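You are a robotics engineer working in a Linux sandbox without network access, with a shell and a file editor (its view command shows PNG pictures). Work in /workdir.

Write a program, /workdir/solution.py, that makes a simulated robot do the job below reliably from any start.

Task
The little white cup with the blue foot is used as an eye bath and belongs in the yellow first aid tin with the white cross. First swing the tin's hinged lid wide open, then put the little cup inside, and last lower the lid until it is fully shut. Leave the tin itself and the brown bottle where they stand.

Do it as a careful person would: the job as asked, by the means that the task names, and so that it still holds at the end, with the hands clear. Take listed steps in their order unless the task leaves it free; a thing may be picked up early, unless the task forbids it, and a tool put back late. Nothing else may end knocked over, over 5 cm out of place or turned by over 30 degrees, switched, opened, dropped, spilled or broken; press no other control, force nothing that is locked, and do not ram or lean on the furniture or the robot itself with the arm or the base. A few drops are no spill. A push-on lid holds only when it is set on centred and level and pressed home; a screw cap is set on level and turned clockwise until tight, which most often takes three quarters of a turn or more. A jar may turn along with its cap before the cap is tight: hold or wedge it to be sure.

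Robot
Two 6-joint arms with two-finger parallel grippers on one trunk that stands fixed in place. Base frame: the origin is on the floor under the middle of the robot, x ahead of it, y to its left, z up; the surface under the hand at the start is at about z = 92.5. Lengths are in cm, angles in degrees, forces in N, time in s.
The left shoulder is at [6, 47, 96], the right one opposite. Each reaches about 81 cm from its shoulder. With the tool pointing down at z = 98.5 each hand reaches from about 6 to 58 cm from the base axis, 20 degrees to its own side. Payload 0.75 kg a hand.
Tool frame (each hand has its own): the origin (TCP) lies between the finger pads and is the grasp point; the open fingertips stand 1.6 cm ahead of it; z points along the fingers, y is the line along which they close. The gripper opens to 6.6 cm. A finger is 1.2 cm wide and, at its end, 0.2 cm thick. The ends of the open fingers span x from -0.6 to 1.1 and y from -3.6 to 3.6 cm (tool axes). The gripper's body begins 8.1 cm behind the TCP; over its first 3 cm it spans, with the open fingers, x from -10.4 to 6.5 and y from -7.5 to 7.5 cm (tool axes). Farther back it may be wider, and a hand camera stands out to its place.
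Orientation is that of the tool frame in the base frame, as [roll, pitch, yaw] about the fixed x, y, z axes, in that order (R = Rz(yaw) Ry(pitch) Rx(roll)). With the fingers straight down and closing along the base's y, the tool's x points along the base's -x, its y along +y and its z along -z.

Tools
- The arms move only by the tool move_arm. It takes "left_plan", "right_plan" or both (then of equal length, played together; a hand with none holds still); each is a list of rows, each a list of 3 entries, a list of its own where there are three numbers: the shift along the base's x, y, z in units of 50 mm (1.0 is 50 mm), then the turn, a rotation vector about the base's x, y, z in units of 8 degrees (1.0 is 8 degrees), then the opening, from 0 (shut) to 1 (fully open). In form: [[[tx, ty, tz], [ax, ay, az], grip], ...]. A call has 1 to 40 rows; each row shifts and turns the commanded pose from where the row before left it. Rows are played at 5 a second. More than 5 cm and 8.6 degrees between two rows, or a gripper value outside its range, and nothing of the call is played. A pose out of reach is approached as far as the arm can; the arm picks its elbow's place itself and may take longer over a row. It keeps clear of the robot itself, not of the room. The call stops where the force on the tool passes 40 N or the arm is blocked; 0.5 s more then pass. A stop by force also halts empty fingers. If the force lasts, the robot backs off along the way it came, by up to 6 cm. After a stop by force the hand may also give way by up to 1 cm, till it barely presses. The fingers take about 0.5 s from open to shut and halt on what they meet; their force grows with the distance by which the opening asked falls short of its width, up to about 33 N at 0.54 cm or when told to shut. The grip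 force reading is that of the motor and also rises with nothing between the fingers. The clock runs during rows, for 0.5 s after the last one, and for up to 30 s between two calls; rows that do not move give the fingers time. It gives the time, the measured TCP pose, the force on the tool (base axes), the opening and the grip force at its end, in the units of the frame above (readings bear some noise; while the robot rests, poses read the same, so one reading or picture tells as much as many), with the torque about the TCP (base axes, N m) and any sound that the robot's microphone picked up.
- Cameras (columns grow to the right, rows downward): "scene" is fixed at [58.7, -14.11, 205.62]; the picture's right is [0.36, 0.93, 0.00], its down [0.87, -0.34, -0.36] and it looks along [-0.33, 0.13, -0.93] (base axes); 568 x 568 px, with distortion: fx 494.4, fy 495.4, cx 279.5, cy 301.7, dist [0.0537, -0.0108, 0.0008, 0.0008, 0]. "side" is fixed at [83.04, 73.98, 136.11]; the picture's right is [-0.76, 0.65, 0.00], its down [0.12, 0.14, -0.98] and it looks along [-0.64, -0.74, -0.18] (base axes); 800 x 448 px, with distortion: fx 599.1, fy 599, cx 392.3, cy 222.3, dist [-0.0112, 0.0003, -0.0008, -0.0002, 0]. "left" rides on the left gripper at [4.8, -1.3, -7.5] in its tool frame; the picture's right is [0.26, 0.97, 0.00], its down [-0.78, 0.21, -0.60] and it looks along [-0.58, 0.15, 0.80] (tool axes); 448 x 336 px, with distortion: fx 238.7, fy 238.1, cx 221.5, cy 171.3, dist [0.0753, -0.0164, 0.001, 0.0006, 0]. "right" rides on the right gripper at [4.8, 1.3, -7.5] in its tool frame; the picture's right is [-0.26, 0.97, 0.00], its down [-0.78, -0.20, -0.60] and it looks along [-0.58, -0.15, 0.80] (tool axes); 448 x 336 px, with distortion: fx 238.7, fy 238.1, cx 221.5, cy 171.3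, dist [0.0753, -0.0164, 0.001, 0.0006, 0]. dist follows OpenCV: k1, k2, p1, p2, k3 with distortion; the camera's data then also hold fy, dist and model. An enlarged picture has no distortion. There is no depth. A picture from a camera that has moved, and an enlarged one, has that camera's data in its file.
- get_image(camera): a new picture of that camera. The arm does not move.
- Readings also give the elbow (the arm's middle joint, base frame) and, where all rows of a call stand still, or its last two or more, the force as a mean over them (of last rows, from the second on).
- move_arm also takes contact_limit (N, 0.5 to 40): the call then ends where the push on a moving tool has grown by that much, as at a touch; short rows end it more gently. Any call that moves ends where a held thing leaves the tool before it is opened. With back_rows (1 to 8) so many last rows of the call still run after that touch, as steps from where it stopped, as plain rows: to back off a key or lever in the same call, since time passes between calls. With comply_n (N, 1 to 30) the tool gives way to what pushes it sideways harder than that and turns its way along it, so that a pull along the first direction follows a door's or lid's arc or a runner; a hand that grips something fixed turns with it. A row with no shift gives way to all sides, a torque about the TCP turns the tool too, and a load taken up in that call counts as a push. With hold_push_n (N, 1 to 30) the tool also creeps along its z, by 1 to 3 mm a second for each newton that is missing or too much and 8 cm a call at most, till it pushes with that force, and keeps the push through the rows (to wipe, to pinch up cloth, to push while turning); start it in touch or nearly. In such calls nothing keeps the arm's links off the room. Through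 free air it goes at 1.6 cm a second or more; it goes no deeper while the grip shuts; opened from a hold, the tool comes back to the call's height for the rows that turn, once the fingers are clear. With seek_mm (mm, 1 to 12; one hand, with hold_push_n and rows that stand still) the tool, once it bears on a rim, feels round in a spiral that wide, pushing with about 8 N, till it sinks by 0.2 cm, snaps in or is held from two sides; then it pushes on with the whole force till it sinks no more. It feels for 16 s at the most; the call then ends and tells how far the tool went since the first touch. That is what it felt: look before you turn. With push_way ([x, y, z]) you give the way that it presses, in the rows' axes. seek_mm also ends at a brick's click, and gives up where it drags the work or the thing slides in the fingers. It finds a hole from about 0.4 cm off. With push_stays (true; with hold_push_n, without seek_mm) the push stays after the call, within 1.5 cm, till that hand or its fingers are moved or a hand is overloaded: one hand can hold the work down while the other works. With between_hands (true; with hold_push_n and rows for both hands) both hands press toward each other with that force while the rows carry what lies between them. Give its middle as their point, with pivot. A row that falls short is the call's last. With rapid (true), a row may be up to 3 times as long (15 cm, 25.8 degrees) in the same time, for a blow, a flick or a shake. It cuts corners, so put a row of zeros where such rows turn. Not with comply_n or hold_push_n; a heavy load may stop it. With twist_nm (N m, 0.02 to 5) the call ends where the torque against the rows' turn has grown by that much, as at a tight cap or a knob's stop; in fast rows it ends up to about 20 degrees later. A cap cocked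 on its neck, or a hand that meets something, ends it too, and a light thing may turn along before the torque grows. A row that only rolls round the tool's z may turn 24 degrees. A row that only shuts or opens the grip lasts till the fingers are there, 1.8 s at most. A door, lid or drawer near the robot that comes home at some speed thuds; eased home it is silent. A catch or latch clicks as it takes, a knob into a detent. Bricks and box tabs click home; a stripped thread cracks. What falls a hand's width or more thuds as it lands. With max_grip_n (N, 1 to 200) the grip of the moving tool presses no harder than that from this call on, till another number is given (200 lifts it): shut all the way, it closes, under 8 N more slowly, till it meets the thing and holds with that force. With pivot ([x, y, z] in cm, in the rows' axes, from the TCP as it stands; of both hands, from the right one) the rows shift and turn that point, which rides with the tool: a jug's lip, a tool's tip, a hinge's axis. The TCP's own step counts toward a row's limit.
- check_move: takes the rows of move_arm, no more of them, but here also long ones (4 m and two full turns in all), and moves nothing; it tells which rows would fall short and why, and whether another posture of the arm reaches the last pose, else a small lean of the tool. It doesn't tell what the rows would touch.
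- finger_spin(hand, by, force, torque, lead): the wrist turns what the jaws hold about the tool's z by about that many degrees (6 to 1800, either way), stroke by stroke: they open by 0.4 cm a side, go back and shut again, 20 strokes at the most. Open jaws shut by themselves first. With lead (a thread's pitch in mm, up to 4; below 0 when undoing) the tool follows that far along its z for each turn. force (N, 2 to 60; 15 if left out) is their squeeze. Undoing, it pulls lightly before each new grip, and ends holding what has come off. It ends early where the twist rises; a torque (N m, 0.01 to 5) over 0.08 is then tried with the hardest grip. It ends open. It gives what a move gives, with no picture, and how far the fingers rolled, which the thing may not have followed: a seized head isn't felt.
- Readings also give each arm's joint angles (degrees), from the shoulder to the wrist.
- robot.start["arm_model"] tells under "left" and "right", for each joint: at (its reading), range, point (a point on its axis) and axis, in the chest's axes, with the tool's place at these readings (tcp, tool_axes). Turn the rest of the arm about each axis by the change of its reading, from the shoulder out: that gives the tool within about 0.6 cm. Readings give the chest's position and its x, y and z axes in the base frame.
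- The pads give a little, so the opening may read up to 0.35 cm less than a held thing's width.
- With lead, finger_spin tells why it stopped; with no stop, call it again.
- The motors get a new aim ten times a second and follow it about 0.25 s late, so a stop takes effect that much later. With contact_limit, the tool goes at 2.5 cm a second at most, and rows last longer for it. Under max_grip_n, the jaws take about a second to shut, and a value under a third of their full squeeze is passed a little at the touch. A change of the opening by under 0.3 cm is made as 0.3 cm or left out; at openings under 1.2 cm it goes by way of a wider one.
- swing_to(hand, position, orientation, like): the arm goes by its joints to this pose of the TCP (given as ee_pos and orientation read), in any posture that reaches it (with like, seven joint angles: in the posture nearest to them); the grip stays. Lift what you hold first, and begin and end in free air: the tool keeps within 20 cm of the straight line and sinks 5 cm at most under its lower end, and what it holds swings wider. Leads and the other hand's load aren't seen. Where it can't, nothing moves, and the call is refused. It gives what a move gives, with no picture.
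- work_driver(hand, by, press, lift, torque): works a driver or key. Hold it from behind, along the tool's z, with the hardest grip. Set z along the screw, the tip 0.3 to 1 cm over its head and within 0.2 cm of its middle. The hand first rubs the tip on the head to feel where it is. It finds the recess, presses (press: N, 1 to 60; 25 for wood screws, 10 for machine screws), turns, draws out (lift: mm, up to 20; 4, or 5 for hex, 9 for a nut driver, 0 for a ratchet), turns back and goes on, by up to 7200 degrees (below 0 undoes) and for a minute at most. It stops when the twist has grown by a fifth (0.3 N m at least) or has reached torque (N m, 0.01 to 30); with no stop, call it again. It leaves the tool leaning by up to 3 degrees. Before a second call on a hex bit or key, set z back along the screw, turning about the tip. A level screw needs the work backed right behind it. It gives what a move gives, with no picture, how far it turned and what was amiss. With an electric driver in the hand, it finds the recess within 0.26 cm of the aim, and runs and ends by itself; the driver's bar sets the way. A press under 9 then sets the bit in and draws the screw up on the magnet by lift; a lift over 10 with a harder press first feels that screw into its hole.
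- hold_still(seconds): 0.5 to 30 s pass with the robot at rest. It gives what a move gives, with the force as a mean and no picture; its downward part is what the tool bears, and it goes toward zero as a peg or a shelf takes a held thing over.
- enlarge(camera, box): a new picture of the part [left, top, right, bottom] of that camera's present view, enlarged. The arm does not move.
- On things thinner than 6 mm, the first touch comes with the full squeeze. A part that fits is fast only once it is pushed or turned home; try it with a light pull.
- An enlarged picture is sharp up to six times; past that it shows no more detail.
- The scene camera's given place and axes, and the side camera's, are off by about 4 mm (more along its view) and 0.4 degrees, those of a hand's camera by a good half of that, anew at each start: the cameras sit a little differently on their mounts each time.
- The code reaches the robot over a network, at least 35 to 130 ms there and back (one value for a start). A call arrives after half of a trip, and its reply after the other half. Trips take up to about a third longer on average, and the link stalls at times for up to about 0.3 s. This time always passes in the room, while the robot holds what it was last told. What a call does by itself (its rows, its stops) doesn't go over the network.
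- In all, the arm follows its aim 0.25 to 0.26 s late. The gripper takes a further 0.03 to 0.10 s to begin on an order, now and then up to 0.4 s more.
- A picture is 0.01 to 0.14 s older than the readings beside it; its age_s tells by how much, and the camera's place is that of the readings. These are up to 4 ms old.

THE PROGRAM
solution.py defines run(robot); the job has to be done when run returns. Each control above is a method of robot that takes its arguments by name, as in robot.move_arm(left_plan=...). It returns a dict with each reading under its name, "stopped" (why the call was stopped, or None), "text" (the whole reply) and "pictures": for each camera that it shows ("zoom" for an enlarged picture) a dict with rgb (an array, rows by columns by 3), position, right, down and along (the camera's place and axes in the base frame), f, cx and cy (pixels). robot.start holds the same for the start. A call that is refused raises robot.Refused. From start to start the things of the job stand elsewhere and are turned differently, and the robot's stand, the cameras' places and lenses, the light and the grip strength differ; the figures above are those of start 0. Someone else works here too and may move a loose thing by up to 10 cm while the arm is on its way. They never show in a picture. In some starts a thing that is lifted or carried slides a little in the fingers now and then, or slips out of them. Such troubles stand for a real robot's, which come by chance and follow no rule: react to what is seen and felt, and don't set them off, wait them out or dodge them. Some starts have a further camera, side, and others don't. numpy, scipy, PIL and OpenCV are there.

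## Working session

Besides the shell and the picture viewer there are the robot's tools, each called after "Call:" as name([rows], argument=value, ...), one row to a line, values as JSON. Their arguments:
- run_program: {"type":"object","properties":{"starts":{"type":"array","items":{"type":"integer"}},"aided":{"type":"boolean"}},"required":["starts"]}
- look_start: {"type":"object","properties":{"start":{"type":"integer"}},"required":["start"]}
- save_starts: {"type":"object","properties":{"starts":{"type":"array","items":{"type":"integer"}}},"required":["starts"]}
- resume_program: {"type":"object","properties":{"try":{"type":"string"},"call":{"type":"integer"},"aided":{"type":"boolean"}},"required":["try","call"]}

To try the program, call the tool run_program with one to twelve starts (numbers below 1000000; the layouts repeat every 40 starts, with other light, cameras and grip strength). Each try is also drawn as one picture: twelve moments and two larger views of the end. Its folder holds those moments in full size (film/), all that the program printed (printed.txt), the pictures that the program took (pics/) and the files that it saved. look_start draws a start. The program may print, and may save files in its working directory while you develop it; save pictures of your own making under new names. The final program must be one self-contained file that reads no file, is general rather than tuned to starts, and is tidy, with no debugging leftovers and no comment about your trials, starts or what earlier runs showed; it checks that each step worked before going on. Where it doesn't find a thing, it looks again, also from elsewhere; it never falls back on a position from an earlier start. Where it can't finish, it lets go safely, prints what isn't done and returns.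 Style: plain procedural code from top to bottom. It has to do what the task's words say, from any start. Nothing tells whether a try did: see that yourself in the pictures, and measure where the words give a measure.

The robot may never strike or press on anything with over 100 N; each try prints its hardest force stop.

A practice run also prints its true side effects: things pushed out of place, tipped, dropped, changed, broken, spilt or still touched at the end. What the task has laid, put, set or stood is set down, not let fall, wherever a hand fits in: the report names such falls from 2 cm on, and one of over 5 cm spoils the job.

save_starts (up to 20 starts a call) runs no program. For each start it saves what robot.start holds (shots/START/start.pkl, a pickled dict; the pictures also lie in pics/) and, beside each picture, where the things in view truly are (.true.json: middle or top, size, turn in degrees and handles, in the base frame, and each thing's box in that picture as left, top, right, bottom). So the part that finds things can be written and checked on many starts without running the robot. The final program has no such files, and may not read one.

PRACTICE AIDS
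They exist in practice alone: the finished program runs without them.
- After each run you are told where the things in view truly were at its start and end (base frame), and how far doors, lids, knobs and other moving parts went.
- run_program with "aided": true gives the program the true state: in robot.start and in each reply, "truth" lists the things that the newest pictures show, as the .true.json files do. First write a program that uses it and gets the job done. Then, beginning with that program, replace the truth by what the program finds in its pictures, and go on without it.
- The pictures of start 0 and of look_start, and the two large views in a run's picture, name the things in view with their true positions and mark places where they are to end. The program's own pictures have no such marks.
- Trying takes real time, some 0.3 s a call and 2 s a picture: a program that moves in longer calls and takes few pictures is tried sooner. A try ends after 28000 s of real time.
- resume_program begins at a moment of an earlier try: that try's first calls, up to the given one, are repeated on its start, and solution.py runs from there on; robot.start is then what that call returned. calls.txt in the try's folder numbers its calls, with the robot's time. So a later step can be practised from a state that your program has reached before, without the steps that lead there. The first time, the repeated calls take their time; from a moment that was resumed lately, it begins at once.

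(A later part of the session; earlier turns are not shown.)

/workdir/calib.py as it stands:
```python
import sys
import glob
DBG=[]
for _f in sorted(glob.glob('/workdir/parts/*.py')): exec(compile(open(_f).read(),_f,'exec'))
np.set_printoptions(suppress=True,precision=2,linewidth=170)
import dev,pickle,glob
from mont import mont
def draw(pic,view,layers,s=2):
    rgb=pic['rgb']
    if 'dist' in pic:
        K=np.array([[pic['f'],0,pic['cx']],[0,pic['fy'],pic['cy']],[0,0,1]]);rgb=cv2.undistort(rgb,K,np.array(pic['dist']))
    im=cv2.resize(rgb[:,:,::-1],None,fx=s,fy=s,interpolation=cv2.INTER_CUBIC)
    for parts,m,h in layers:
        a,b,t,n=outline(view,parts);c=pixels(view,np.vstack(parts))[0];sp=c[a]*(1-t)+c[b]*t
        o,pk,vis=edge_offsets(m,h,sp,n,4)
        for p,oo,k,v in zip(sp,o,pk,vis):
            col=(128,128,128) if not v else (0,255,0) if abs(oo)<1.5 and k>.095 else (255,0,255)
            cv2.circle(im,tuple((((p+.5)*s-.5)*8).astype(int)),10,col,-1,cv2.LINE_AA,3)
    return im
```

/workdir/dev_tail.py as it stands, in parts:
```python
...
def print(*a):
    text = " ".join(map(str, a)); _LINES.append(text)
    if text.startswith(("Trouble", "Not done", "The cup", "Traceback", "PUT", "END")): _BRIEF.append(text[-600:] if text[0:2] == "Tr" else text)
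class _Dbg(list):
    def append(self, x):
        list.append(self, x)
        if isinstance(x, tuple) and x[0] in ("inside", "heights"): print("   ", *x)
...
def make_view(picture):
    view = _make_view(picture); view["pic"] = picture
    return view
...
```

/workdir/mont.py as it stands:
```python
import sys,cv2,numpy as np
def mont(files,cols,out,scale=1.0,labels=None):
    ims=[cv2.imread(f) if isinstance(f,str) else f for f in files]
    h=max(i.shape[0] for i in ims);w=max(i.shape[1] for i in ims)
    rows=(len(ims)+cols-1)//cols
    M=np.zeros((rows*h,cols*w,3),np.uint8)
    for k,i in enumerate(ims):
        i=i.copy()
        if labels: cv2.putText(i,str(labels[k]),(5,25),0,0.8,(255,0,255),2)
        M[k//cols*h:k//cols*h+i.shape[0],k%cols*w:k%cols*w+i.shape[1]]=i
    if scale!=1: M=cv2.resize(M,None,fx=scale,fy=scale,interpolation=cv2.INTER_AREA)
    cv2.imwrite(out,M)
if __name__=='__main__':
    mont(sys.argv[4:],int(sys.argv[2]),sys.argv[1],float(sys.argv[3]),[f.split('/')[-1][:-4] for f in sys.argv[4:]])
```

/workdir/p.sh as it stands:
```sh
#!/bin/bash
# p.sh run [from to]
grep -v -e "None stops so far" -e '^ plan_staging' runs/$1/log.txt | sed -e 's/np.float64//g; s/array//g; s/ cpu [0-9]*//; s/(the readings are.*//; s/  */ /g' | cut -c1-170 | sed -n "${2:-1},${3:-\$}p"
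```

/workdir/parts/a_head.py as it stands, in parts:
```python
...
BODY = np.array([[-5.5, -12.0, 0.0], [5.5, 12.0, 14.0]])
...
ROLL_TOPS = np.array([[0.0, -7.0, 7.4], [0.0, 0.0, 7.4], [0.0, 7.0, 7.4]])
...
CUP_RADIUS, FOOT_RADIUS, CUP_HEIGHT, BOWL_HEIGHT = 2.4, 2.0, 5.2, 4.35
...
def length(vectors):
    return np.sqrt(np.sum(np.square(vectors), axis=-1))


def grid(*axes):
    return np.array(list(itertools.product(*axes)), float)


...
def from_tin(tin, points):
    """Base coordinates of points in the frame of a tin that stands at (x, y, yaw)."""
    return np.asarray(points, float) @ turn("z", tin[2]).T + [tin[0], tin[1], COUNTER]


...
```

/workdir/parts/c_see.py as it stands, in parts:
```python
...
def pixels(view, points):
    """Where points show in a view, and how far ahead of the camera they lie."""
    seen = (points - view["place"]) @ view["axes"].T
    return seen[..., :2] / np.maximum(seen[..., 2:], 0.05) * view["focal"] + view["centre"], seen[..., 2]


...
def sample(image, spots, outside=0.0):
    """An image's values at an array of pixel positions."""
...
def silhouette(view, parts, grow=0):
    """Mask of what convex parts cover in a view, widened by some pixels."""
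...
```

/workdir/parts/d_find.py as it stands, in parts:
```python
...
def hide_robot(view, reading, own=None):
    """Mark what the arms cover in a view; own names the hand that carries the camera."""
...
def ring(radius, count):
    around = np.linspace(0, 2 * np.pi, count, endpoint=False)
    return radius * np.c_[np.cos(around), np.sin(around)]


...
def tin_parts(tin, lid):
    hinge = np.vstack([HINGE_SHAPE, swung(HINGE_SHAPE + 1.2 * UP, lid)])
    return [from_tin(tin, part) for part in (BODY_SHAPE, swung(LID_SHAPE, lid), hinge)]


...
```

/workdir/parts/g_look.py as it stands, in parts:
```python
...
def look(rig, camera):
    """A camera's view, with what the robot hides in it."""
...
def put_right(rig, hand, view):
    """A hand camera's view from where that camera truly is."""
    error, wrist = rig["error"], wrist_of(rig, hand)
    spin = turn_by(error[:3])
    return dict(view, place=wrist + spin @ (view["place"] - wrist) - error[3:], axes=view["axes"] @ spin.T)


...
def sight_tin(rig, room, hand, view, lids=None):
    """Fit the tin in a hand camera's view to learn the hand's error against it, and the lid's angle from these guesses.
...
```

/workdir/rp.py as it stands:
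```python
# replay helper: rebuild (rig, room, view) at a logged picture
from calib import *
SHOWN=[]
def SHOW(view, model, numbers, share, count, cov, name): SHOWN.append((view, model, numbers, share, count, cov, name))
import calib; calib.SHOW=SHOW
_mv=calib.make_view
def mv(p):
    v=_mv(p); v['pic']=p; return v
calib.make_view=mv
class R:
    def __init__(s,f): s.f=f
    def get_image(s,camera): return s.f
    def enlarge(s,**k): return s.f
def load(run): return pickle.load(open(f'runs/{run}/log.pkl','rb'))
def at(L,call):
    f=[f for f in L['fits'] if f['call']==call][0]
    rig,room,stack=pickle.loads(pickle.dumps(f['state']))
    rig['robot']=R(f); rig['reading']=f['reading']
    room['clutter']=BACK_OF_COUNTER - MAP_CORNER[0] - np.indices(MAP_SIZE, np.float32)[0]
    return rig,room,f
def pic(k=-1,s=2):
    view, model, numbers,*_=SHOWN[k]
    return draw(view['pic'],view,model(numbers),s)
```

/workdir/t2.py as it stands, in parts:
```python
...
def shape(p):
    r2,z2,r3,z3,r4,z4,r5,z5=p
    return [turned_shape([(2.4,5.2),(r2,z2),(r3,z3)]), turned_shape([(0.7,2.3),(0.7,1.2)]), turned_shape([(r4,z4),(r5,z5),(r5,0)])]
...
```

```bash
cd /workdir && ./p.sh 019_start51 380 | grep -v "TRUE egg" | cut -c1-150 | tail -70; cat tr.py; python tr.py 019_start51 238 243 right; python tr.py 019_start51 268 273 right; python tr.py 019_start51 347 352 right
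```

```text
 travel t=1025.9 #584 +3 left off 0.27 at [ 38.46 29.13 106.19] hpr(16,38,-179)
 FIT 68 grip [ 0.2 -0.14 0.04 0.06 -0.07] share 0.88 56/66 16/16 sd [0.5 0.7 0. 0. 0. ] #593
 creep t=1033.7 #595 +2 off 0.13 at [38.57 27.89 98.28] hpr(16,38,-179)
 FIT 69 grip [ 0.06 0.02 0.01 -0. -0.02] share 0.87 55/67 16/16 sd [0.3 0.4 0. 0. 0. ] #596
 heights [97.98 97.55 97.51 97.29 96.94 96.83 96.77 96.76 96.75 96.71]
PUT left w4.7 p145 s-0 c0.2 cup z 95.1 tilt 0 off [-3.5 15. ] roll tilts [None, None, None] -> cup z 95.1 tilt 0 off [-3.5 15. ] roll tilts [None, Non
 set_gap t=1050.1 #608 +1 6.23
 creep t=1057.0 #617 +9 off 0.18 at [ 38.56 27.88 102.87] hpr(16,38,-179)
 creep t=1059.2 #618 +1 off 0.71 at [ 37.67 29.92 104.02] hpr(16,38,-179)
set_cup_down t=1059.2 #618 +35 
 travel t=1068.9 #620 +2 left off 0.27 at [ 30.01 47.01 115.83] hpr(-180,90,-180)
 set_gap t=1071.1 #621 +1 6.6
Not done: putting the cup into the tin, shutting the lid
END t=1071.1 calls 621
import pickle, sys, numpy as np
np.set_printoptions(suppress=True, precision=2, linewidth=220)
run, a, b = sys.argv[1], int(sys.argv[2]), int(sys.argv[3]); hand = sys.argv[4]
L = pickle.load(open(f"runs/{run}/log.pkl", "rb"))
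for kw, r in L["moves"]:
    if a <= r["call"] <= b:
        rows = kw.get(hand + "_plan") or []
        sh = np.sum([x[0] for x in rows], axis=0) * 5 if rows else 0
        s = f"#{r['call']} cmd {sh} pos {np.array(r[hand+'_ee_pos'])} F {np.array(r[hand+'_force']).round(0)} w {r[hand+'_gripper_width']}"
        for t in r["truth"] or []:
            if t["name"] in ("egg cup", "bandage roll") or (len(sys.argv) > 5 and "tin" in t["name"]):
                s += f" | {t['name'][-4:]} {t['centre']} {t.get('tilt') or ''} {t.get('now', '')} {t['yaw'] if t['name'].endswith('tin') else ''}"
        print(s)
#238 cmd [ 0.05  0.17 -0.06] pos [41.96 -9.09 98.71] F [ -8. -15.  -2.] w 2.7 |  cup [42.1, -7.9, 95.1]    | roll [36.3, 9.9, 96.4]    | roll [42.7, 12.5, 96.4]    | roll [49.2, 15.1, 96.4]   
#239 cmd [0. 0. 0.] pos [41.94 -9.1  98.78] F [ -8. -14.  -0.] w 0.53 |  cup [42.3, -7.9, 95.1] 1   | roll [36.3, 9.9, 96.4]    | roll [42.7, 12.5, 96.4]    | roll [49.2, 15.1, 96.4]   
#240 cmd [-0.07  0.02  2.47] pos [42.05 -8.89 99.7 ] F [-2. -5. -8.] w 0.53 |  cup [42.3, -7.7, 96.0] 2   | roll [36.3, 9.9, 96.4]    | roll [42.7, 12.5, 96.4]    | roll [49.2, 15.1, 96.4]   
#241 cmd [-0.18 -0.19  1.55] pos [ 42.02  -9.   100.79] F [ 2.  1. -8.] w 0.53 |  cup [42.3, -7.8, 97.1] 1   | roll [36.3, 9.9, 96.4]    | roll [42.7, 12.5, 96.4]    | roll [49.2, 15.1, 96.4]   
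#242 cmd [-0.21 -0.06  2.93] pos [ 41.89  -8.91 103.99] F [3. 3. 2.] w 0.0 |  cup [43.4, -10.6, 95.1]    | roll [36.3, 9.9, 96.4]    | roll [42.7, 12.5, 96.4]    | roll [49.2, 15.1, 96.4]   
#243 cmd [ 0.21 -1.5  -0.37] pos [ 42.13 -10.02 102.71] F [ 9. 17.  0.] w 0.0 |  cup [43.4, -10.6, 95.1]    | roll [36.3, 9.9, 96.4]    | roll [42.7, 12.5, 96.4]    | roll [49.2, 15.1, 96.4]   
#268 cmd [0.08 0.03 0.1 ] pos [ 44.35 -11.53  98.09] F [-12. -10.  -1.] w 2.7 |  cup [43.4, -10.6, 95.1]    | roll [36.3, 9.9, 96.4]    | roll [42.7, 12.5, 96.4]    | roll [49.2, 15.1, 96.4]   
#269 cmd [0. 0. 0.] pos [ 44.42 -11.51  98.15] F [-10.  -8.   0.] w 0.35 |  cup [43.4, -10.6, 95.2] 1   | roll [36.3, 9.9, 96.4]    | roll [42.7, 12.5, 96.4]    | roll [49.2, 15.1, 96.4]   
#270 cmd [-0.06 -0.06  2.45] pos [ 44.39 -11.5   98.6 ] F [ -2.  -1. -10.] w 0.35 |  cup [43.2, -10.6, 95.6] 2   | roll [36.3, 9.9, 96.4]    | roll [42.7, 12.5, 96.4]    | roll [49.2, 15.1, 96.4]   
#271 cmd [-0.03 -0.07  2.  ] pos [ 44.31 -11.46 100.45] F [-2.  1. -9.] w 0.0 |  cup [43.8, -10.9, 95.2] 3   | roll [36.3, 9.9, 96.4]    | roll [42.7, 12.5, 96.4]    | roll [49.2, 15.1, 96.4]   
#272 cmd [-0.01  0.04 -0.02] pos [ 44.35 -11.38 100.63] F [0. 0. 0.] w 0.0 |  cup [44.2, -10.8, 95.1]    | roll [36.3, 9.9, 96.4]    | roll [42.7, 12.5, 96.4]    | roll [49.2, 15.1, 96.4]   
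#273 cmd [-14.34 -35.64  15.2 ] pos [ 29.99 -46.9  116.26] F [ -6.   1. -12.] w 0.0 |  cup [44.2, -10.8, 95.1]    | roll [42.7, 12.5, 96.4]    | roll [49.2, 15.1, 96.4]    | roll [36.3, 9.9, 96.4]   
#347 cmd [-0.02 -0.02  0.21] pos [ 43.43 -11.22  98.83] F [4. 7. 2.] w 2.69 |  cup [44.3, -10.3, 95.1]    | roll [36.3, 9.9, 96.4]    | roll [42.7, 12.5, 96.4]    | roll [49.2, 15.1, 96.4]   
#348 cmd [0. 0. 0.] pos [ 43.43 -11.2   98.85] F [4. 7. 1.] w 0.62 |  cup [44.3, -10.2, 95.1] 1   | roll [36.3, 9.9, 96.4]    | roll [42.7, 12.5, 96.4]    | roll [49.2, 15.1, 96.4]   
#349 cmd [-0.02 -0.04  1.7 ] pos [ 43.26 -11.28  99.13] F [-0. -3. -9.] w 0.56 |  cup [44.3, -10.4, 95.3] 4   | roll [36.3, 9.9, 96.4]    | roll [42.7, 12.5, 96.4]    | roll [49.2, 15.1, 96.4]   
#350 cmd [0.15 0.04 1.42] pos [ 43.47 -11.16 100.52] F [  0.  -2. -10.] w 0.55 |  cup [44.5, -10.3, 96.7] 3   | roll [36.3, 9.9, 96.4]    | roll [42.7, 12.5, 96.4]    | roll [49.2, 15.1, 96.4]   
#351 cmd [-0.08 -0.11  1.73] pos [ 43.38 -11.01 102.31] F [-0. -1. -9.] w 0.55 |  cup [44.5, -10.0, 98.5] 3   | roll [36.3, 9.9, 96.4]    | roll [42.7, 12.5, 96.4]    | roll [49.2, 15.1, 96.4]   
#352 cmd [-0.   -0.3   1.65] pos [ 43.39 -11.24 103.95] F [ 0. -2. -9.] w 0.55 |  cup [44.5, -10.3, 100.1] 3   | roll [36.3, 9.9, 96.4]    | roll [42.7, 12.5, 96.4]    | roll [49.2, 15.1, 96.4]   
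```

```bash
cd /workdir && for r in runs/019_*; do echo "== $r"; grep -E "^(Trouble|Not done|The cup|PUT|END)|NOTE|plan_carrying" $r/log.txt | sed -e 's/np.float64//g; s/array//g; s/ cpu [0-9]*//; s/  */ /g' | cut -c1-190; done | grep -v "stops so far" | awk '/start51/{skip=1} /start54/{skip=0} !skip'
```

```text
== runs/019_start40
Trouble: the hand camera doesn't show the tin where it was seen
 plan_carrying t=152.5 #123 +0 cost 4.5 right w0.6 p45 s3 spin 40 seats 3 [35.98 3.08 99.9 ]
PUT right w0.6 p45 s3 c5.2 cup z 103.0 tilt 4 off [0.2 0.2] roll tilts [None, None, None] -> cup z 102.5 tilt 1 off [0. 0.4] roll tilts [None, None, None]
The cup is in the tin and the lid is shut.
END t=382.1 calls 264
== runs/019_start41
 plan_carrying t=111.2 #95 +0 cost 1.1 left w0.6 p130 s-8 spin 150 seats 3 [48.57 17.3 99.9 ]
PUT left w0.6 p130 s-8 c0.0 cup z 102.6 tilt 3 off [0.1 0.1] roll tilts [None, None, None] -> cup z 102.5 tilt 1 off [0.3 0.3] roll tilts [None, None, None]
The cup is in the tin and the lid is shut.
END t=395.3 calls 250
== runs/019_start42
 plan_carrying t=102.9 #94 +0 cost 2.6 right w0.6 p131 s-13 spin 160 seats 3 [34.79 9.08 99.9 ]
 NOTE 227.5 stopped in row 1 (right hand): the force on the tool passed its limit at 40 N (the readings are from after the stop); the commanded pose is now the measured one stopped in row 1 
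Trouble: the right arm was stopped (stopped in row 1 (right hand): the force on the tool passed its limit at 40 N (the readings are from after the stop); the commanded pose is now the measur
PUT right w0.6 p131 s-13 c2.4 cup z 102.3 tilt 7 off [ 0. -0.3] roll tilts [None, None, None] -> cup z 102.3 tilt 5 off [ 0.2 -0.4] roll tilts [None, None, None]
The cup is in the tin and the lid is shut.
END t=401.0 calls 297
== runs/019_start46
Trouble: the hand camera doesn't show the tin where it was seen
 plan_carrying t=182.4 #150 +0 cost 1.8 left w0.6 p50 s-3 spin 280 seats 3 [59.35 16.3 99.9 ]
PUT left w0.6 p50 s-3 c0.6 cup z 102.4 tilt 2 off [ 0.1 -0.3] roll tilts [None, None, None] -> cup z 102.5 tilt 1 off [ 0.1 -0.4] roll tilts [None, None, None]
 plan_carrying t=297.7 #223 +0 cost 7.8 right w4.7 p55 s-0 spin 0 seats 1 [36. -8. 92.45]
Trouble: the cup isn't where it was seen
 plan_carrying t=340.5 #232 +0 cost 8.3 right w0.6 p126 s13 spin 130 seats 1 [36. -8. 92.45]
Trouble: the cup isn't where it was seen
 plan_carrying t=380.9 #241 +0 cost 7.8 right w0.6 p121 s-13 spin 220 seats 1 [36. 4. 92.45]
Trouble: the cup isn't where it was seen
The cup is in the tin and the lid is shut.
END t=580.2 calls 330
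== runs/019_start54
Trouble: the hand camera doesn't show the tin where it was seen
 plan_carrying t=262.4 #191 +0 cost 12.4 right w0.6 p131 s-13 spin 230 seats 1 [ 33. -12. 92.45]
Trouble: the cup isn't where it was seen
 plan_carrying t=305.0 #199 +0 cost 12.2 right w0.6 p44 s13 spin 50 seats 1 [39. 8. 92.45]
PUT right w0.6 p44 s13 c0.9 cup z 95.2 tilt 1 off [-15.3 -11.6] roll tilts [None, None, None] -> cup z 95.1 tilt 0 off [-15.3 -11.6] roll tilts [None, None, None]
 plan_carrying t=416.5 #273 +0 cost 5.1 left w0.6 p50 s-3 spin 0 seats 3 [61.78 6.33 99.9 ]
PUT left w0.6 p50 s-3 c4.0 cup z 103.0 tilt 5 off [ 0.2 -0.5] roll tilts [None, None, None] -> cup z 102.5 tilt 1 off [-0.1 -0.3] roll tilts [None, None, None]
 plan_carrying t=530.8 #361 +0 cost 12.6 right w4.7 p65 s-0 spin 0 seats 1 [33. -8. 92.45]
Trouble: the cup isn't where it was seen
The cup is in the tin and the lid is shut.
END t=662.7 calls 431
== runs/019_start63
 plan_carrying t=111.5 #110 +0 cost 5.8 left w0.6 p40 s-3 spin 280 seats 3 [60.68 16.09 99.9 ]
Trouble: the cup isn't where it was seen
 plan_carrying t=156.3 #118 +0 cost 5.8 left w0.6 p40 s-3 spin 310 seats 3 [60.67 16.09 99.9 ]
Trouble: the cup isn't where it was seen
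 plan_carrying t=199.3 #126 +0 cost 7.0 left w0.6 p40 s-3 spin 280 seats 3 [60.71 16.1 99.9 ]
Trouble: the cup isn't where it was seen
 plan_carrying t=253.1 #134 +0 cost 6.8 left w0.6 p40 s-3 spin 310 seats 3 [60.7 16.1 99.9]
Trouble: the hand camera doesn't show the tin where it was seen
PUT left w0.6 p40 s-3 c-6.0 cup z 95.1 tilt 0 off [-19. -7.3] roll tilts [None, None, None] -> cup z 95.1 tilt 0 off [-19. -7.3] roll tilts [None, None, None]
 plan_carrying t=387.6 #216 +0 cost 5.5 left w0.6 p45 s-3 spin 0 seats 3 [60.65 16.09 99.9 ]
PUT left w0.6 p45 s-3 c4.0 cup z 102.8 tilt 5 off [ 0. -0.1] roll tilts [None, None, None] -> cup z 102.5 tilt 0 off [-0.1 0.1] roll tilts [None, None, None]
The cup is in the tin and the lid is shut.
END t=599.7 calls 365
== runs/019_start65
 plan_carrying t=85.2 #83 +0 cost 17.4 right w0.6 p44 s13 spin 60 seats 3 [46.39 -1.23 99.9 ]
Trouble: the cup isn't where it was seen
plan_carrying RAISED no arm can safely reach the cup and the tin t=140.7 #93 [('right', (59.30454107734102), ([ 0.18, 21.04, 2.99, 168.46, 14. , -0.34, 1. , 7.82, 0.16, -1.4 ])), ('right', (
Trouble: no arm can safely reach the cup and the tin
 plan_carrying t=140.7 #95 +0 cost 6.4 left w4.7 p145 s-0 spin 140 seats 1 [48. 16. 92.45]
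Trouble: the left arm doesn't get where it should
PUT left w4.7 p145 s-0 c0.9 cup z 95.2 tilt 2 off [ 9.1 14.4] roll tilts [None, None, None] -> cup z 95.1 tilt 0 off [ 9. 14.4] roll tilts [None, None, None]
 plan_carrying t=329.2 #183 +0 cost 0.9 left w0.6 p115 s8 spin 50 seats 3 [46.38 -1.23 99.9 ]
PUT left w0.6 p115 s8 c0.0 cup z 102.6 tilt 6 off [ 0.3 -0.1] roll tilts [None, None, None] -> cup z 102.5 tilt 1 off [ 0.4 -0.3] roll tilts [None, None, None]
 plan_carrying t=451.2 #283 +0 cost 22.0 right w0.6 p44 s13 spin 60 seats 3 [46.29 -1.32 99.9 ]
Trouble: the cup isn't where it was seen
The cup is in the tin and the lid is shut.
END t=589.9 calls 354
== runs/019_start69
Trouble: the hand camera has lost the tin
 plan_carrying t=135.9 #119 +0 cost 4.6 right w4.7 p100 s-0 spin 150 seats 1 [42. -8. 92.45]
Trouble: the cup isn't as it was seen
 plan_carrying t=193.5 #135 +0 cost 4.8 right w4.7 p110 s-0 spin 180 seats 1 [42. -8. 92.45]
PUT right w4.7 p110 s-0 c1.1 cup z 95.1 tilt 0 off [-13.2 -11.2] roll tilts [None, None, None] -> cup z 95.1 tilt 0 off [-13.2 -11.2] roll tilts [None, None, None]
 plan_carrying t=323.9 #216 +0 cost 2.0 left w0.6 p45 s3 spin 330 seats 3 [64.69 13.74 99.9 ]
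PUT left w0.6 p45 s3 c1.3 cup z 103.9 tilt 2 off [0.1 0.4] roll tilts [None, None, None] -> cup z 102.5 tilt 2 off [0.3 0.5] roll tilts [None, None, None]
The cup is in the tin and the lid is shut.
END t=532.0 calls 359
== runs/019_start70
Trouble: the hand camera doesn't show the tin where it was seen
 plan_carrying t=189.7 #153 +0 cost 4.0 right w4.7 p130 s-0 spin 110 seats 1 [33. 8. 92.45]
PUT right w4.7 p130 s-0 c1.0 cup z 95.2 tilt 1 off [-8.5 4.7] roll tilts [None, None, None] -> cup z 95.1 tilt 0 off [-8.5 4.7] roll tilts [None, None, None]
 plan_carrying t=328.2 #228 +0 cost 1.1 left w0.6 p126 s13 spin 90 seats 3 [53.75 -4.01 99.9 ]
Trouble: the cup isn't where it was seen
 plan_carrying t=362.5 #236 +0 cost 1.6 left w0.6 p130 s3 spin 110 seats 3 [53.75 -4. 99.9 ]
PUT left w0.6 p130 s3 c0.7 cup z 102.4 tilt 5 off [ 0.3 -0.1] roll tilts [None, None, None] -> cup z 102.4 tilt 5 off [0.5 0. ] roll tilts [None, None, None]
The cup is in the tin and the lid is shut.
END t=681.9 calls 402
== runs/019_start75
 plan_carrying t=80.7 #76 +0 cost 5.7 right w4.7 p90 s-0 spin 0 seats 1 [33. -8. 92.45]
PUT right w4.7 p90 s-0 c0.9 cup z 95.2 tilt 3 off [-19.4 -5.2] roll tilts [None, None, None] -> cup z 95.1 tilt 0 off [-19.3 -5.2] roll tilts [None, None, None]
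 plan_carrying t=209.3 #152 +0 cost 2.5 left w0.6 p50 s-8 spin 280 seats 3 [51.84 -2.69 99.9 ]
Trouble: the cup isn't where it was seen
 plan_carrying t=263.4 #160 +0 cost 2.6 left w0.6 p55 s-8 spin 300 seats 3 [51.84 -2.69 99.9 ]
PUT left w0.6 p55 s-8 c1.4 cup z 102.8 tilt 5 off [-0.3 -0.1] roll tilts [None, None, None] -> cup z 102.5 tilt 2 off [-0.4 -0.4] roll tilts [None, None, None]
plan_carrying RAISED no arm can safely reach the cup and the tin t=402.0 #255 [('left', (44.93830448512642), ([ 5.99, 12.36, 2.99, 62.01, 0.47, 5.12, 0.55, 14.16, -1.09, 0.38])), ('left', (4
Trouble: no arm can safely reach the cup and the tin
plan_carrying RAISED no arm can safely reach the cup and the tin t=402.0 #258 [('left', (44.552969235783486), ([ 5.99, 12.27, 2.99, 61.66, 1.17, 5.39, 0.51, 12.82, -0.68, 1.16])), ('left', (
Trouble: no arm can safely reach the cup and the tin
plan_carrying RAISED no arm can safely reach the cup and the tin t=402.0 #261 [('left', (44.99284819639031), ([ 5.99, 12.91, 2.28, 61.16, 0.17, 6.27, 0.5 , 15.02, -1.65, 0.62])), ('left', (4
Trouble: no arm can safely reach the cup and the tin
plan_carrying RAISED no arm can safely reach the cup and the tin t=402.0 #264 [('left', (45.26963532075072), ([ 5.99, 12.29, 2.32, 61.11, 1.68, 6.49, 0.45, 13.62, -1.81, 0.5 ])), ('left', (5
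Trouble: no arm can safely reach the cup and the tin
plan_carrying RAISED no arm can safely reach the cup and the tin t=402.0 #267 [('left', (45.7016233615481), ([ 5.99, 12.05, 2.66, 63.07, -0.21, 4.64, 0.6 , 13.6 , -0.85, 0.06])), ('left', (4
Trouble: no arm can safely reach the cup and the tin
plan_carrying RAISED no arm can safely reach the cup and the tin t=402.0 #270 [('left', (45.875685268271894), ([ 5.99, 12.3 , 2.66, 62.35, 0.37, 5.46, 0.53, 13.34, -0.75, 1.62])), ('left', (
Trouble: no arm can safely reach the cup and the tin
plan_carrying RAISED no arm can safely reach the cup and the tin t=402.0 #273 [('left', (45.5752978626707), ([ 5.6 , 12.84, 2.98, 62.49, 0.14, 4.72, 0.59, 8.42, -1.59, 0.74])), ('left', (4.7
Trouble: no arm can safely reach the cup and the tin
plan_carrying RAISED no arm can safely reach the cup and the tin t=402.0 #276 [('left', (45.169161398568015), ([ 5.99, 12.53, 2.98, 61.79, 0.38, 5.73, 0.53, 15.82, -0.75, 1.05])), ('left', (
Trouble: no arm can safely reach the cup and the tin
plan_carrying RAISED no arm can safely reach the cup and the tin t=402.0 #279 [('left', (45.411464887529846), ([ 5.99, 12.48, 2.46, 64.44, 1.85, 5.51, 0.53, 13.21, -0.45, 0.65])), ('left', (
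Trouble: no arm can safely reach the cup and the tin
plan_carrying RAISED no arm can safely reach the cup and the tin t=402.0 #282 [('left', (45.04117230196023), ([ 5.99, 12.94, 2.05, 61.38, -0.25, 6.03, 0.51, 14.25, -1.57, 0.97])), ('left', (
Trouble: no arm can safely reach the cup and the tin
Not done: putting the cup into the tin, shutting the lid
END t=402.0 calls 282
== runs/019_start77
 plan_carrying t=73.1 #73 +0 cost 1.6 left w0.6 p50 s-8 spin 300 seats 3 [58.4 10.12 99.9 ]
Trouble: the cup isn't as it was seen
 plan_carrying t=126.4 #81 +0 cost 2.1 left w0.6 p130 s3 spin 130 seats 3 [58.41 10.11 99.9 ]
PUT left w0.6 p130 s3 c0.4 cup z 103.1 tilt 3 off [ 0. -0.2] roll tilts [None, None, None] -> cup z 102.5 tilt 1 off [ 0.1 -0.4] roll tilts [None, None, None]
The cup is in the tin and the lid is shut.
END t=379.8 calls 223
```

```bash
cd /workdir && export OMP_NUM_THREADS=1 && cat > t10.py <<'EOF'
from rp import *
import re,sys,glob
data=[]
for run in sorted(glob.glob('runs/019_*'))+sorted(glob.glob('runs/017_*'))+['runs/016_start0']:
    run=run[5:]; L=load(run); cup=None; n=0; seen=set()
    for f in L['fits']:
        for x in f['truth'] or []:
            if x['name']=='egg cup': cup=x
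        if f['state'] is None or 'survey' not in f['state'][2]: continue
        room=f['state'][1]; cam=list(f['pictures'])[0]
        if room['tin'] is None or room['lid']<80: continue
        p=f['pictures'][cam]; view=calib.make_view(p)
        c,d=pixels(view,from_tin(room['tin'],[[0,0,10]])); c=c[0]
        if cam=='scene' or np.abs(c-np.array(p['rgb'].shape[1::-1])/2).max()>120: continue
        inside=cup['centre'][2]>99
        key=(cam,inside)
        if key in seen: continue
        seen.add(key)
        data.append(dict(run=run,call=f['call'],cam=cam,pic=p,reading=f['reading'],room=room,rig=f['state'][0],inside=inside,cup=cup))
        print(run,f['call'],cam,inside,cup['centre'],p['rgb'].shape)
pickle.dump(data,open('inside.pkl','wb'))
ims=[cv2.resize(d['pic']['rgb'][:,:,::-1],(330,330)) for d in data]
mont(ims,7,'v/m.png',0.8,[d['run'][9:]+' '+str(d['inside'])[0] for d in data])
EOF
python t10.py
```

```text
019_start40 206 zoom True [36.1, 3.8, 102.5] (568, 568, 3)
019_start40 210 left True [36.1, 3.8, 102.5] (336, 448, 3)
019_start41 168 zoom True [56.0, 13.4, 102.5] (568, 568, 3)
019_start41 171 left True [56.0, 13.4, 102.5] (336, 448, 3)
019_start42 242 zoom True [39.3, 14.5, 102.5] (568, 568, 3)
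019_start46 223 zoom True [56.0, 21.3, 102.5] (568, 568, 3)
019_start46 252 left True [56.0, 21.3, 102.5] (336, 448, 3)
019_start51 111 zoom False [36.9, -25.5, 94.6] (568, 568, 3)
019_start51 122 left False [36.9, -25.5, 94.6] (336, 448, 3)
019_start54 361 zoom True [54.6, 18.4, 102.5] (568, 568, 3)
019_start54 372 left True [54.6, 18.4, 102.5] (336, 448, 3)
019_start63 305 zoom True [56.8, 29.0, 102.5] (568, 568, 3)
019_start63 308 left True [56.8, 29.0, 102.5] (336, 448, 3)
019_start65 82 left False [35.8, -17.7, 95.1] (336, 448, 3)
019_start65 283 zoom True [40.9, 1.2, 102.4] (568, 568, 3)
019_start65 294 left True [40.9, 1.2, 102.4] (336, 448, 3)
019_start69 302 zoom True [55.7, 3.7, 102.5] (568, 568, 3)
019_start70 312 zoom True [47.7, -0.9, 102.5] (568, 568, 3)
019_start70 317 left True [47.7, -0.9, 102.5] (336, 448, 3)
019_start75 255 zoom True [48.9, 3.1, 102.5] (568, 568, 3)
019_start77 161 zoom True [51.8, 9.3, 102.5] (568, 568, 3)
019_start77 164 left True [51.8, 9.3, 102.5] (336, 448, 3)
017_start1 86 right False [48.7, -6.2, 95.1] (336, 448, 3)
017_start19 282 zoom True [46.9, 12.9, 102.5] (568, 568, 3)
017_start33 233 zoom True [50.0, -3.4, 102.5] (568, 568, 3)
017_start8 186 zoom True [51.2, -2.7, 102.4] (568, 568, 3)Traceback (most recent call last):
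  File "/workdir/t10.py", line 5, in <module>
    run=run[5:]; L=load(run); cup=None; n=0; seen=set()
                   ~~~~^^^^^
  File "/workdir/rp.py", line 14, in load
    def load(run): return pickle.load(open(f'runs/{run}/log.pkl','rb'))
                                      ~~~~^^^^^^^^^^^^^^^^^^^^^^^^^^^^
FileNotFoundError: [Errno 2] No such file or directory: 'runs/016_start0/log.pkl'
```

View /workdir/v/m.png

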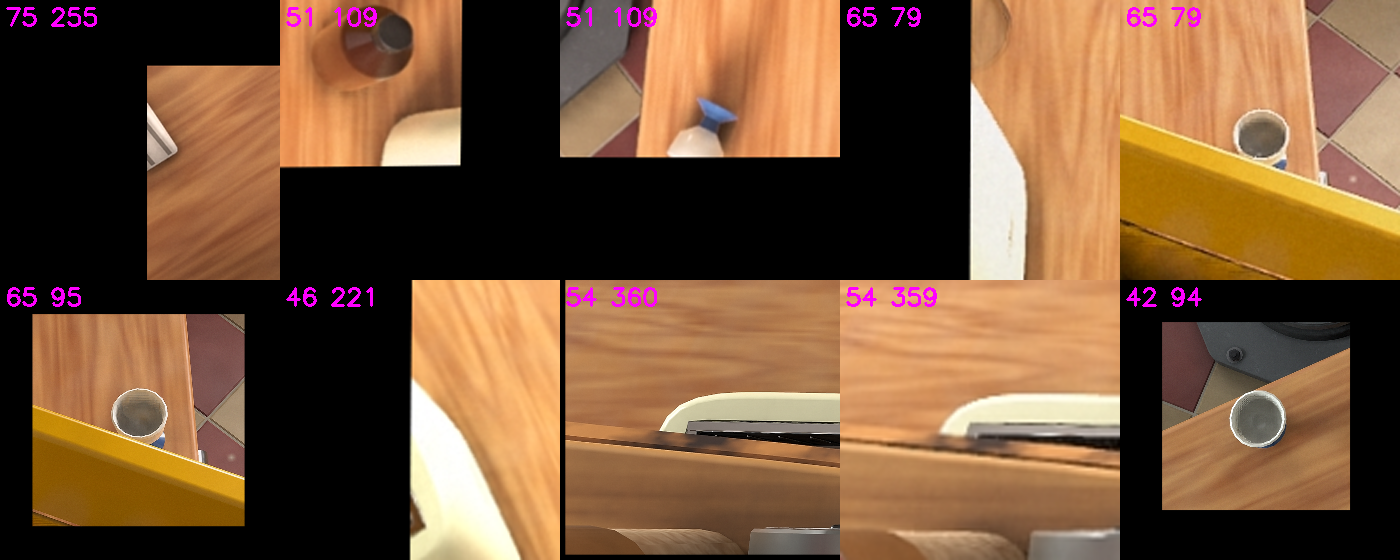

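```bash
cd /workdir && export OMP_NUM_THREADS=1 && sed -i "s/+\['runs\/016_start0'\]//" t10.py && python t10.py >/dev/null
```

```text
(no output)
```

View /workdir/v/m.png

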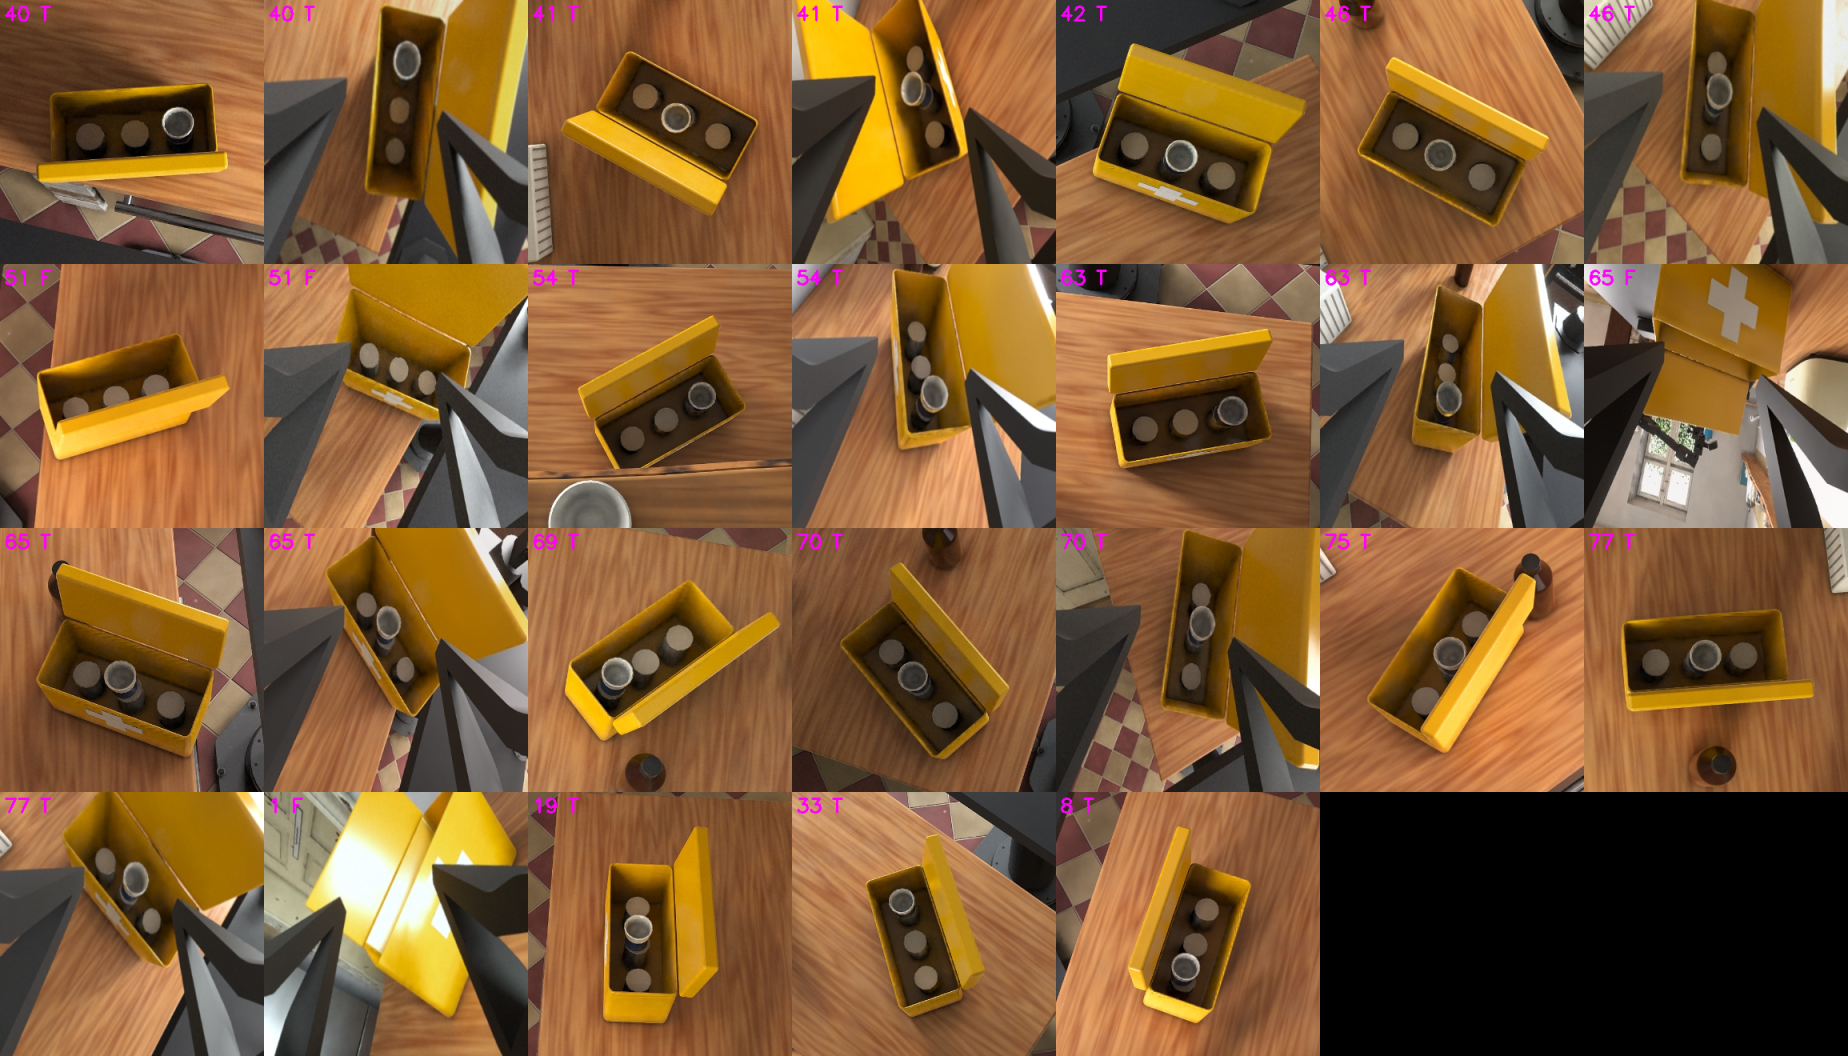

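```bash
cd /workdir && export OMP_NUM_THREADS=1 && cat calib.py | head -30; cat > t11.py <<'EOF'
from rp import *
data=pickle.load(open('inside.pkl','rb'))
def score(view,tin,lid):
    shown = silhouette(view, [from_tin(tin, grid(*BODY[:, :2].T, [BODY[1, 2]]))]) * (1 - view["hidden"]) * (1 - silhouette(view, tin_parts(tin, lid)[1:2], 3))
    centres = grid(np.arange(-2.5, 2.6, 0.2), np.arange(-9.5, 9.6, 0.2), [ROLL_TOPS[0, 2] + CUP_HEIGHT])
    inner, rim, outer = (pixels(view, from_tin(tin, centres[:, None] + np.c_[ring(radius, 20), np.zeros(20)]))[0] for radius in (1.4, 2.25, 3.0))
    light=view["light"]
    standing_out = sample(light, rim) - np.maximum(sample(light, inner), sample(light, outer))
    seen = sample(shown, rim) > 0.99
    s=((standing_out>0.15)&seen&(sample(view['pale'],rim)>0.5)).sum(axis=1)
    s2=(np.clip(standing_out,-0.3,0.3)*seen*(sample(view['pale'],rim)>0.5)).sum(axis=1)/6
    far=length(centres[:,:2]-centres[s.argmax(),:2])>3
    return s.max(), s[far].max(), centres[s.argmax()], round(s2.max(),2), round(s2[far].max(),2)
for d in data:
    view=calib.make_view(d['pic']); 
    if d['cam']!='zoom':
        rig=dict(d['rig'],reading=d['reading'],robot=R({'pictures':{d['cam']:d['pic']}})); room=dict(d['room'])
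        view=calib.look(rig,d['cam']); ok=calib.sight_tin(rig,room,d['cam'],view); view=put_right(rig,d['cam'],view)
    else: hide_robot(view,d['reading'])
    print(d['run'],d['cam'],d['inside'],*score(view,d['room']['tin'],d['room']['lid']))
EOF
python t11.py
```

```text
import sys
import glob
DBG=[]
for _f in sorted(glob.glob('/workdir/parts/*.py')): exec(compile(open(_f).read(),_f,'exec'))
np.set_printoptions(suppress=True,precision=2,linewidth=170)
import dev,pickle,glob
from mont import mont
def draw(pic,view,layers,s=2):
    rgb=pic['rgb']
    if 'dist' in pic:
        K=np.array([[pic['f'],0,pic['cx']],[0,pic['fy'],pic['cy']],[0,0,1]]);rgb=cv2.undistort(rgb,K,np.array(pic['dist']))
    im=cv2.resize(rgb[:,:,::-1],None,fx=s,fy=s,interpolation=cv2.INTER_CUBIC)
    for parts,m,h in layers:
        a,b,t,n=outline(view,parts);c=pixels(view,np.vstack(parts))[0];sp=c[a]*(1-t)+c[b]*t
        o,pk,vis=edge_offsets(m,h,sp,n,4)
        for p,oo,k,v in zip(sp,o,pk,vis):
            col=(128,128,128) if not v else (0,255,0) if abs(oo)<1.5 and k>.095 else (255,0,255)
            cv2.circle(im,tuple((((p+.5)*s-.5)*8).astype(int)),10,col,-1,cv2.LINE_AA,3)
    return im
019_start40 zoom True 20 4 [ 0.1 -6.7 12.6] 0.99 0.2
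019_start40 left True 20 3 [ 0.1 -6.7 12.6] 1.0 0.15
019_start41 zoom True 17 4 [-0.5  0.1 12.6] 0.85 0.21
019_start41 left True 20 4 [-0.5  0.1 12.6] 0.98 0.15
019_start42 zoom True 20 5 [ 0.3 -0.1 12.6] 1.0 0.23
019_start46 zoom True 20 4 [-0.1 -0.3 12.6] 1.0 0.21
019_start46 left True 18 5 [-0.1 -0.5 12.6] 0.93 0.23
019_start51 zoom False 2 1 [ 0.5 -4.3 12.6] 0.07 0.07
019_start51 left False 4 3 [ 1.7 -3.5 12.6] 0.13 0.12
019_start54 zoom True 20 4 [-0.1  6.7 12.6] 0.98 0.21
019_start54 left True 19 5 [-0.1  6.7 12.6] 0.96 0.21
019_start63 zoom True 20 4 [ 0.3  7.1 12.6] 1.0 0.19
019_start63 left True 16 4 [ 0.1  7.1 12.6] 0.8 0.18
019_start65 left False 1 1 [-0.7  5.5 12.6] 0.05 0.05
019_start65 zoom True 20 5 [-0.3 -0.9 12.6] 0.99 0.22
019_start65 left True 19 4 [-0.1 -0.9 12.6] 0.95 0.17
019_start69 zoom True 20 4 [ 0.1  6.3 12.6] 1.0 0.17
019_start70 zoom True 20 4 [-0.1 -0.5 12.6] 1.0 0.19
019_start70 left True 20 4 [-0.1 -0.5 12.6] 1.0 0.19
019_start75 zoom True 17 5 [-0.5 -0.3 12.6] 0.75 0.24
019_start77 zoom True 20 4 [-0.5 -0.3 12.6] 1.0 0.21
019_start77 left True 20 6 [-0.3 -0.3 12.6] 1.0 0.26
017_start1 right False 0 0 [-2.5 -9.5 12.6] 0.01 0.01
017_start19 zoom True 20 4 [ 0.5 -0.3 12.6] 0.99 0.19
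017_start33 zoom True 20 4 [-0.1 -6.7 12.6] 1.0 0.16
017_start8 zoom True 20 5 [-0.7 -5.9 12.6] 1.0 0.2
```

```bash
cd /workdir && export OMP_NUM_THREADS=1; ./p.sh 019_start51 36 64 | cut -c1-140; python tr.py 019_start51 98 107 right | cut -c1-130; python - <<'EOF'
import pickle,numpy as np
np.set_printoptions(suppress=True,precision=1)
L=pickle.load(open('runs/019_start51/log.pkl','rb'))
for kw,r in L['moves']:
    if 97<=r['call']<=106: print(r['call'],r['time'],len(list(kw.values())[0]),r['right_orientation'],r['right_grip_force'],r['text'][-200:].replace('\n',' / ') if r['call'] in (104,105) else '')
EOF
```

```text
 plan_carrying t=68.2 #67 +0 cost 6.5 right w0.6 p40 s-3 spin 0 seats 3 [49.48 15.95 99.9 ]
 travel t=105.7 #69 +2 right off 0.13 at [ 39.37 -14.8 103.48] hpr(3,40,4)
 FIT 8 cup [ 2.09 0.86 -1.52 -0.58 0.04 0.45] share 0.93 53/58 14/14 sd [0.7 1.1 2.3 0.4 0.9 0.4] #70
 set_gap t=108.0 #71 +1 2.7
 creep t=115.6 #81 +10 off 0.22 at [ 43.1 -14.96 100.65] hpr(3,40,4)
 FIT 9 cup [ 2.51 1.63 -1.81 -0.97 0.09 0.09] share 0.93 64/70 11/11 sd [0.5 0.7 2.2 0.2 0.7 0.2] #82
 creep t=124.2 #93 +11 off 0.16 at [ 45.78 -14.8 98.4 ] hpr(3,40,4)
 FIT 10 cup [ 2.77 1.61 -1.67 -1.03 0.22 0.04] share 0.81 61/80 14/14 sd [0.3 0.5 2.1 0.2 0.6 0.2] #94
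 creep t=126.6 #97 +3 off 0.14 at [ 45.78 -14.8 98.4 ] hpr(3,40,4)
 TRUE egg cup (45.9, -13.6, 95.1, 0) #98
 set_gap t=128.2 #98 +1 0.55
 TRUE egg cup (45.9, -13.3, 98.4, 0) #101
 creep t=131.5 #102 +4 off 0.23 at [ 45.78 -14.8 103.4 ] hpr(3,40,4)
 TRUE egg cup (45.7, -13.7, 100.2, 1) #103
 FIT 11 grip [ 0.18 -0.18 -0.01 -0.01 -0.02] share 0.80 52/67 17/17 sd [0.4 0.3 0. 0. 0. ] #103
 creep t=134.1 #104 +1 off 0.25 at [ 45.78 -15.09 104.42] hpr(3,40,4)
pick_cup t=134.1 #104 +33 
 plan_lowering t=134.1 #104 +0 cost 5.4 [ 2.22 16.59 -4.25 -4. 0.78 -6.95 -0. -0.4 ] foot [ 36.49 10.73 100.88]
 TRUE egg cup (36.9, -25.5, 94.6, 88) #105
 NOTE 141.7 stopped in row 8 (right hand): the held thing left the tool; the commanded pose is now the measured one stopped in row 8 (right 
travel RAISED the cup slipped out of the fingers t=141.7 #105 
set_cup_down RAISED the cup slipped out of the fingers t=141.7 #105 
Trouble: the cup slipped out of the fingers
 travel t=148.5 #107 +2 right off 0.37 at [ 30.01 -47.02 115.83] hpr(-166,90,-166)
 set_gap t=150.3 #108 +1 6.6
 FIT 12 find [ 42.98 13.34 471.87 99.85 0.01 -0.01 -0. ] share 0.83 125/151 sd [0.2 0.2 0.4 0.6 0.1 0.1 0.1] #109
 inside 0.0
survey t=150.3 #111 +3 tin [ 42.98 13.34 471.87] lid 99.8 cup [ 71.28 -21.06 -2.18 0. ] inside False bottle [ 65.41 -14.12] spots 49
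 plan_carrying t=150.3 #111 +0 cost 14.1 right w0.6 p40 s8 spin 60 seats 3 [49.48 15.94 99.9 ]
#98 cmd [0. 0. 0.] pos [ 45.19 -14.75  98.84] F [2. 0. 2.] w 0.55 |  cup [45.9, -13.6, 95.1]    | roll [36.3, 9.9, 96.4]    | roll
#99 cmd [-0.04  0.    1.67] pos [ 44.96 -14.86  98.95] F [ 2. -0. -6.] w 0.55 |  cup [45.5, -13.7, 95.2] 1   | roll [36.3, 9.9, 96
#100 cmd [0.19 0.11 1.56] pos [ 45.12 -14.56  99.96] F [-0.  2. -8.] w 0.55 |  cup [45.8, -13.4, 96.3]    | roll [36.3, 9.9, 96.4]
#101 cmd [-0.   -0.18  2.21] pos [ 45.28 -14.57 102.09] F [  1.  -0. -10.] w 0.55 |  cup [45.9, -13.3, 98.4]    | roll [36.3, 9.9,
#102 cmd [-0.2  -0.17  1.75] pos [ 45.08 -14.93 103.91] F [  1.  -2. -11.] w 0.55 |  cup [45.8, -13.7, 100.2] 1   | roll [36.3, 9.
#104 cmd [ 0.   -0.09  0.95] pos [ 45.07 -14.78 104.83] F [  1.  -1. -10.] w 0.55 |  cup [45.8, -13.5, 101.1] 1   | roll [36.3, 9.
#105 cmd [-19.8   18.87   9.51] pos [ 36.71 -17.   109.93] F [3. 6. 6.] w 0.0 |  cup [36.9, -25.5, 94.6] 88   | roll [36.3, 9.9, 9
#106 cmd [ -6.7  -30.02   5.9 ] pos [ 29.95 -47.   116.15] F [-11.   1. -13.] w 0.0 |  cup [36.9, -25.5, 94.6] 88   | roll [42.7, 
#107 cmd [ 0.06 -0.02 -0.32] pos [ 30.07 -47.09 116.16] F [-0. -1.  5.] w 0.0 |  cup [36.9, -25.5, 94.6] 88   | roll [42.7, 12.5, 
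97 126.6 1 [179.9, 51.5, -177.8] 0.1 
98 128.2 4 [179.8, 51.5, -178.0] 29.2 
99 129.1 1 [-178.0, 50.2, -176.3] 29.0 
100 129.9 1 [-179.5, 51.1, -177.1] 29.3 
101 130.7 1 [179.8, 51.6, -177.5] 29.3 
102 131.5 1 [179.5, 51.9, -178.3] 29.1 
104 134.1 1 [179.5, 51.8, -178.1] 28.9  / right_elbow: [12.08, -38.78, 124.8] / right joints allow a turn about the tool's z of: [90.0, -250.0] / chest position: [-0.01, 0.0, 95.98] / chest axes: [[1.0, 0.0, 0.0], [0.0, 1.0, 0.0], [0.0, 0.0, 1.0]]
105 141.7 25 [-177.0, 54.4, -170.6] 23.0 st position: [-0.01, 0.0, 95.98] / chest axes: [[1.0, 0.0, 0.0], [0.0, 1.0, 0.0], [0.0, 0.0, 1.0]] / stopped in row 8 (right hand): the held thing left the tool; the commanded pose is now the measured one
106 147.8 25 [179.8, -0.3, 179.6] 22.8 
```

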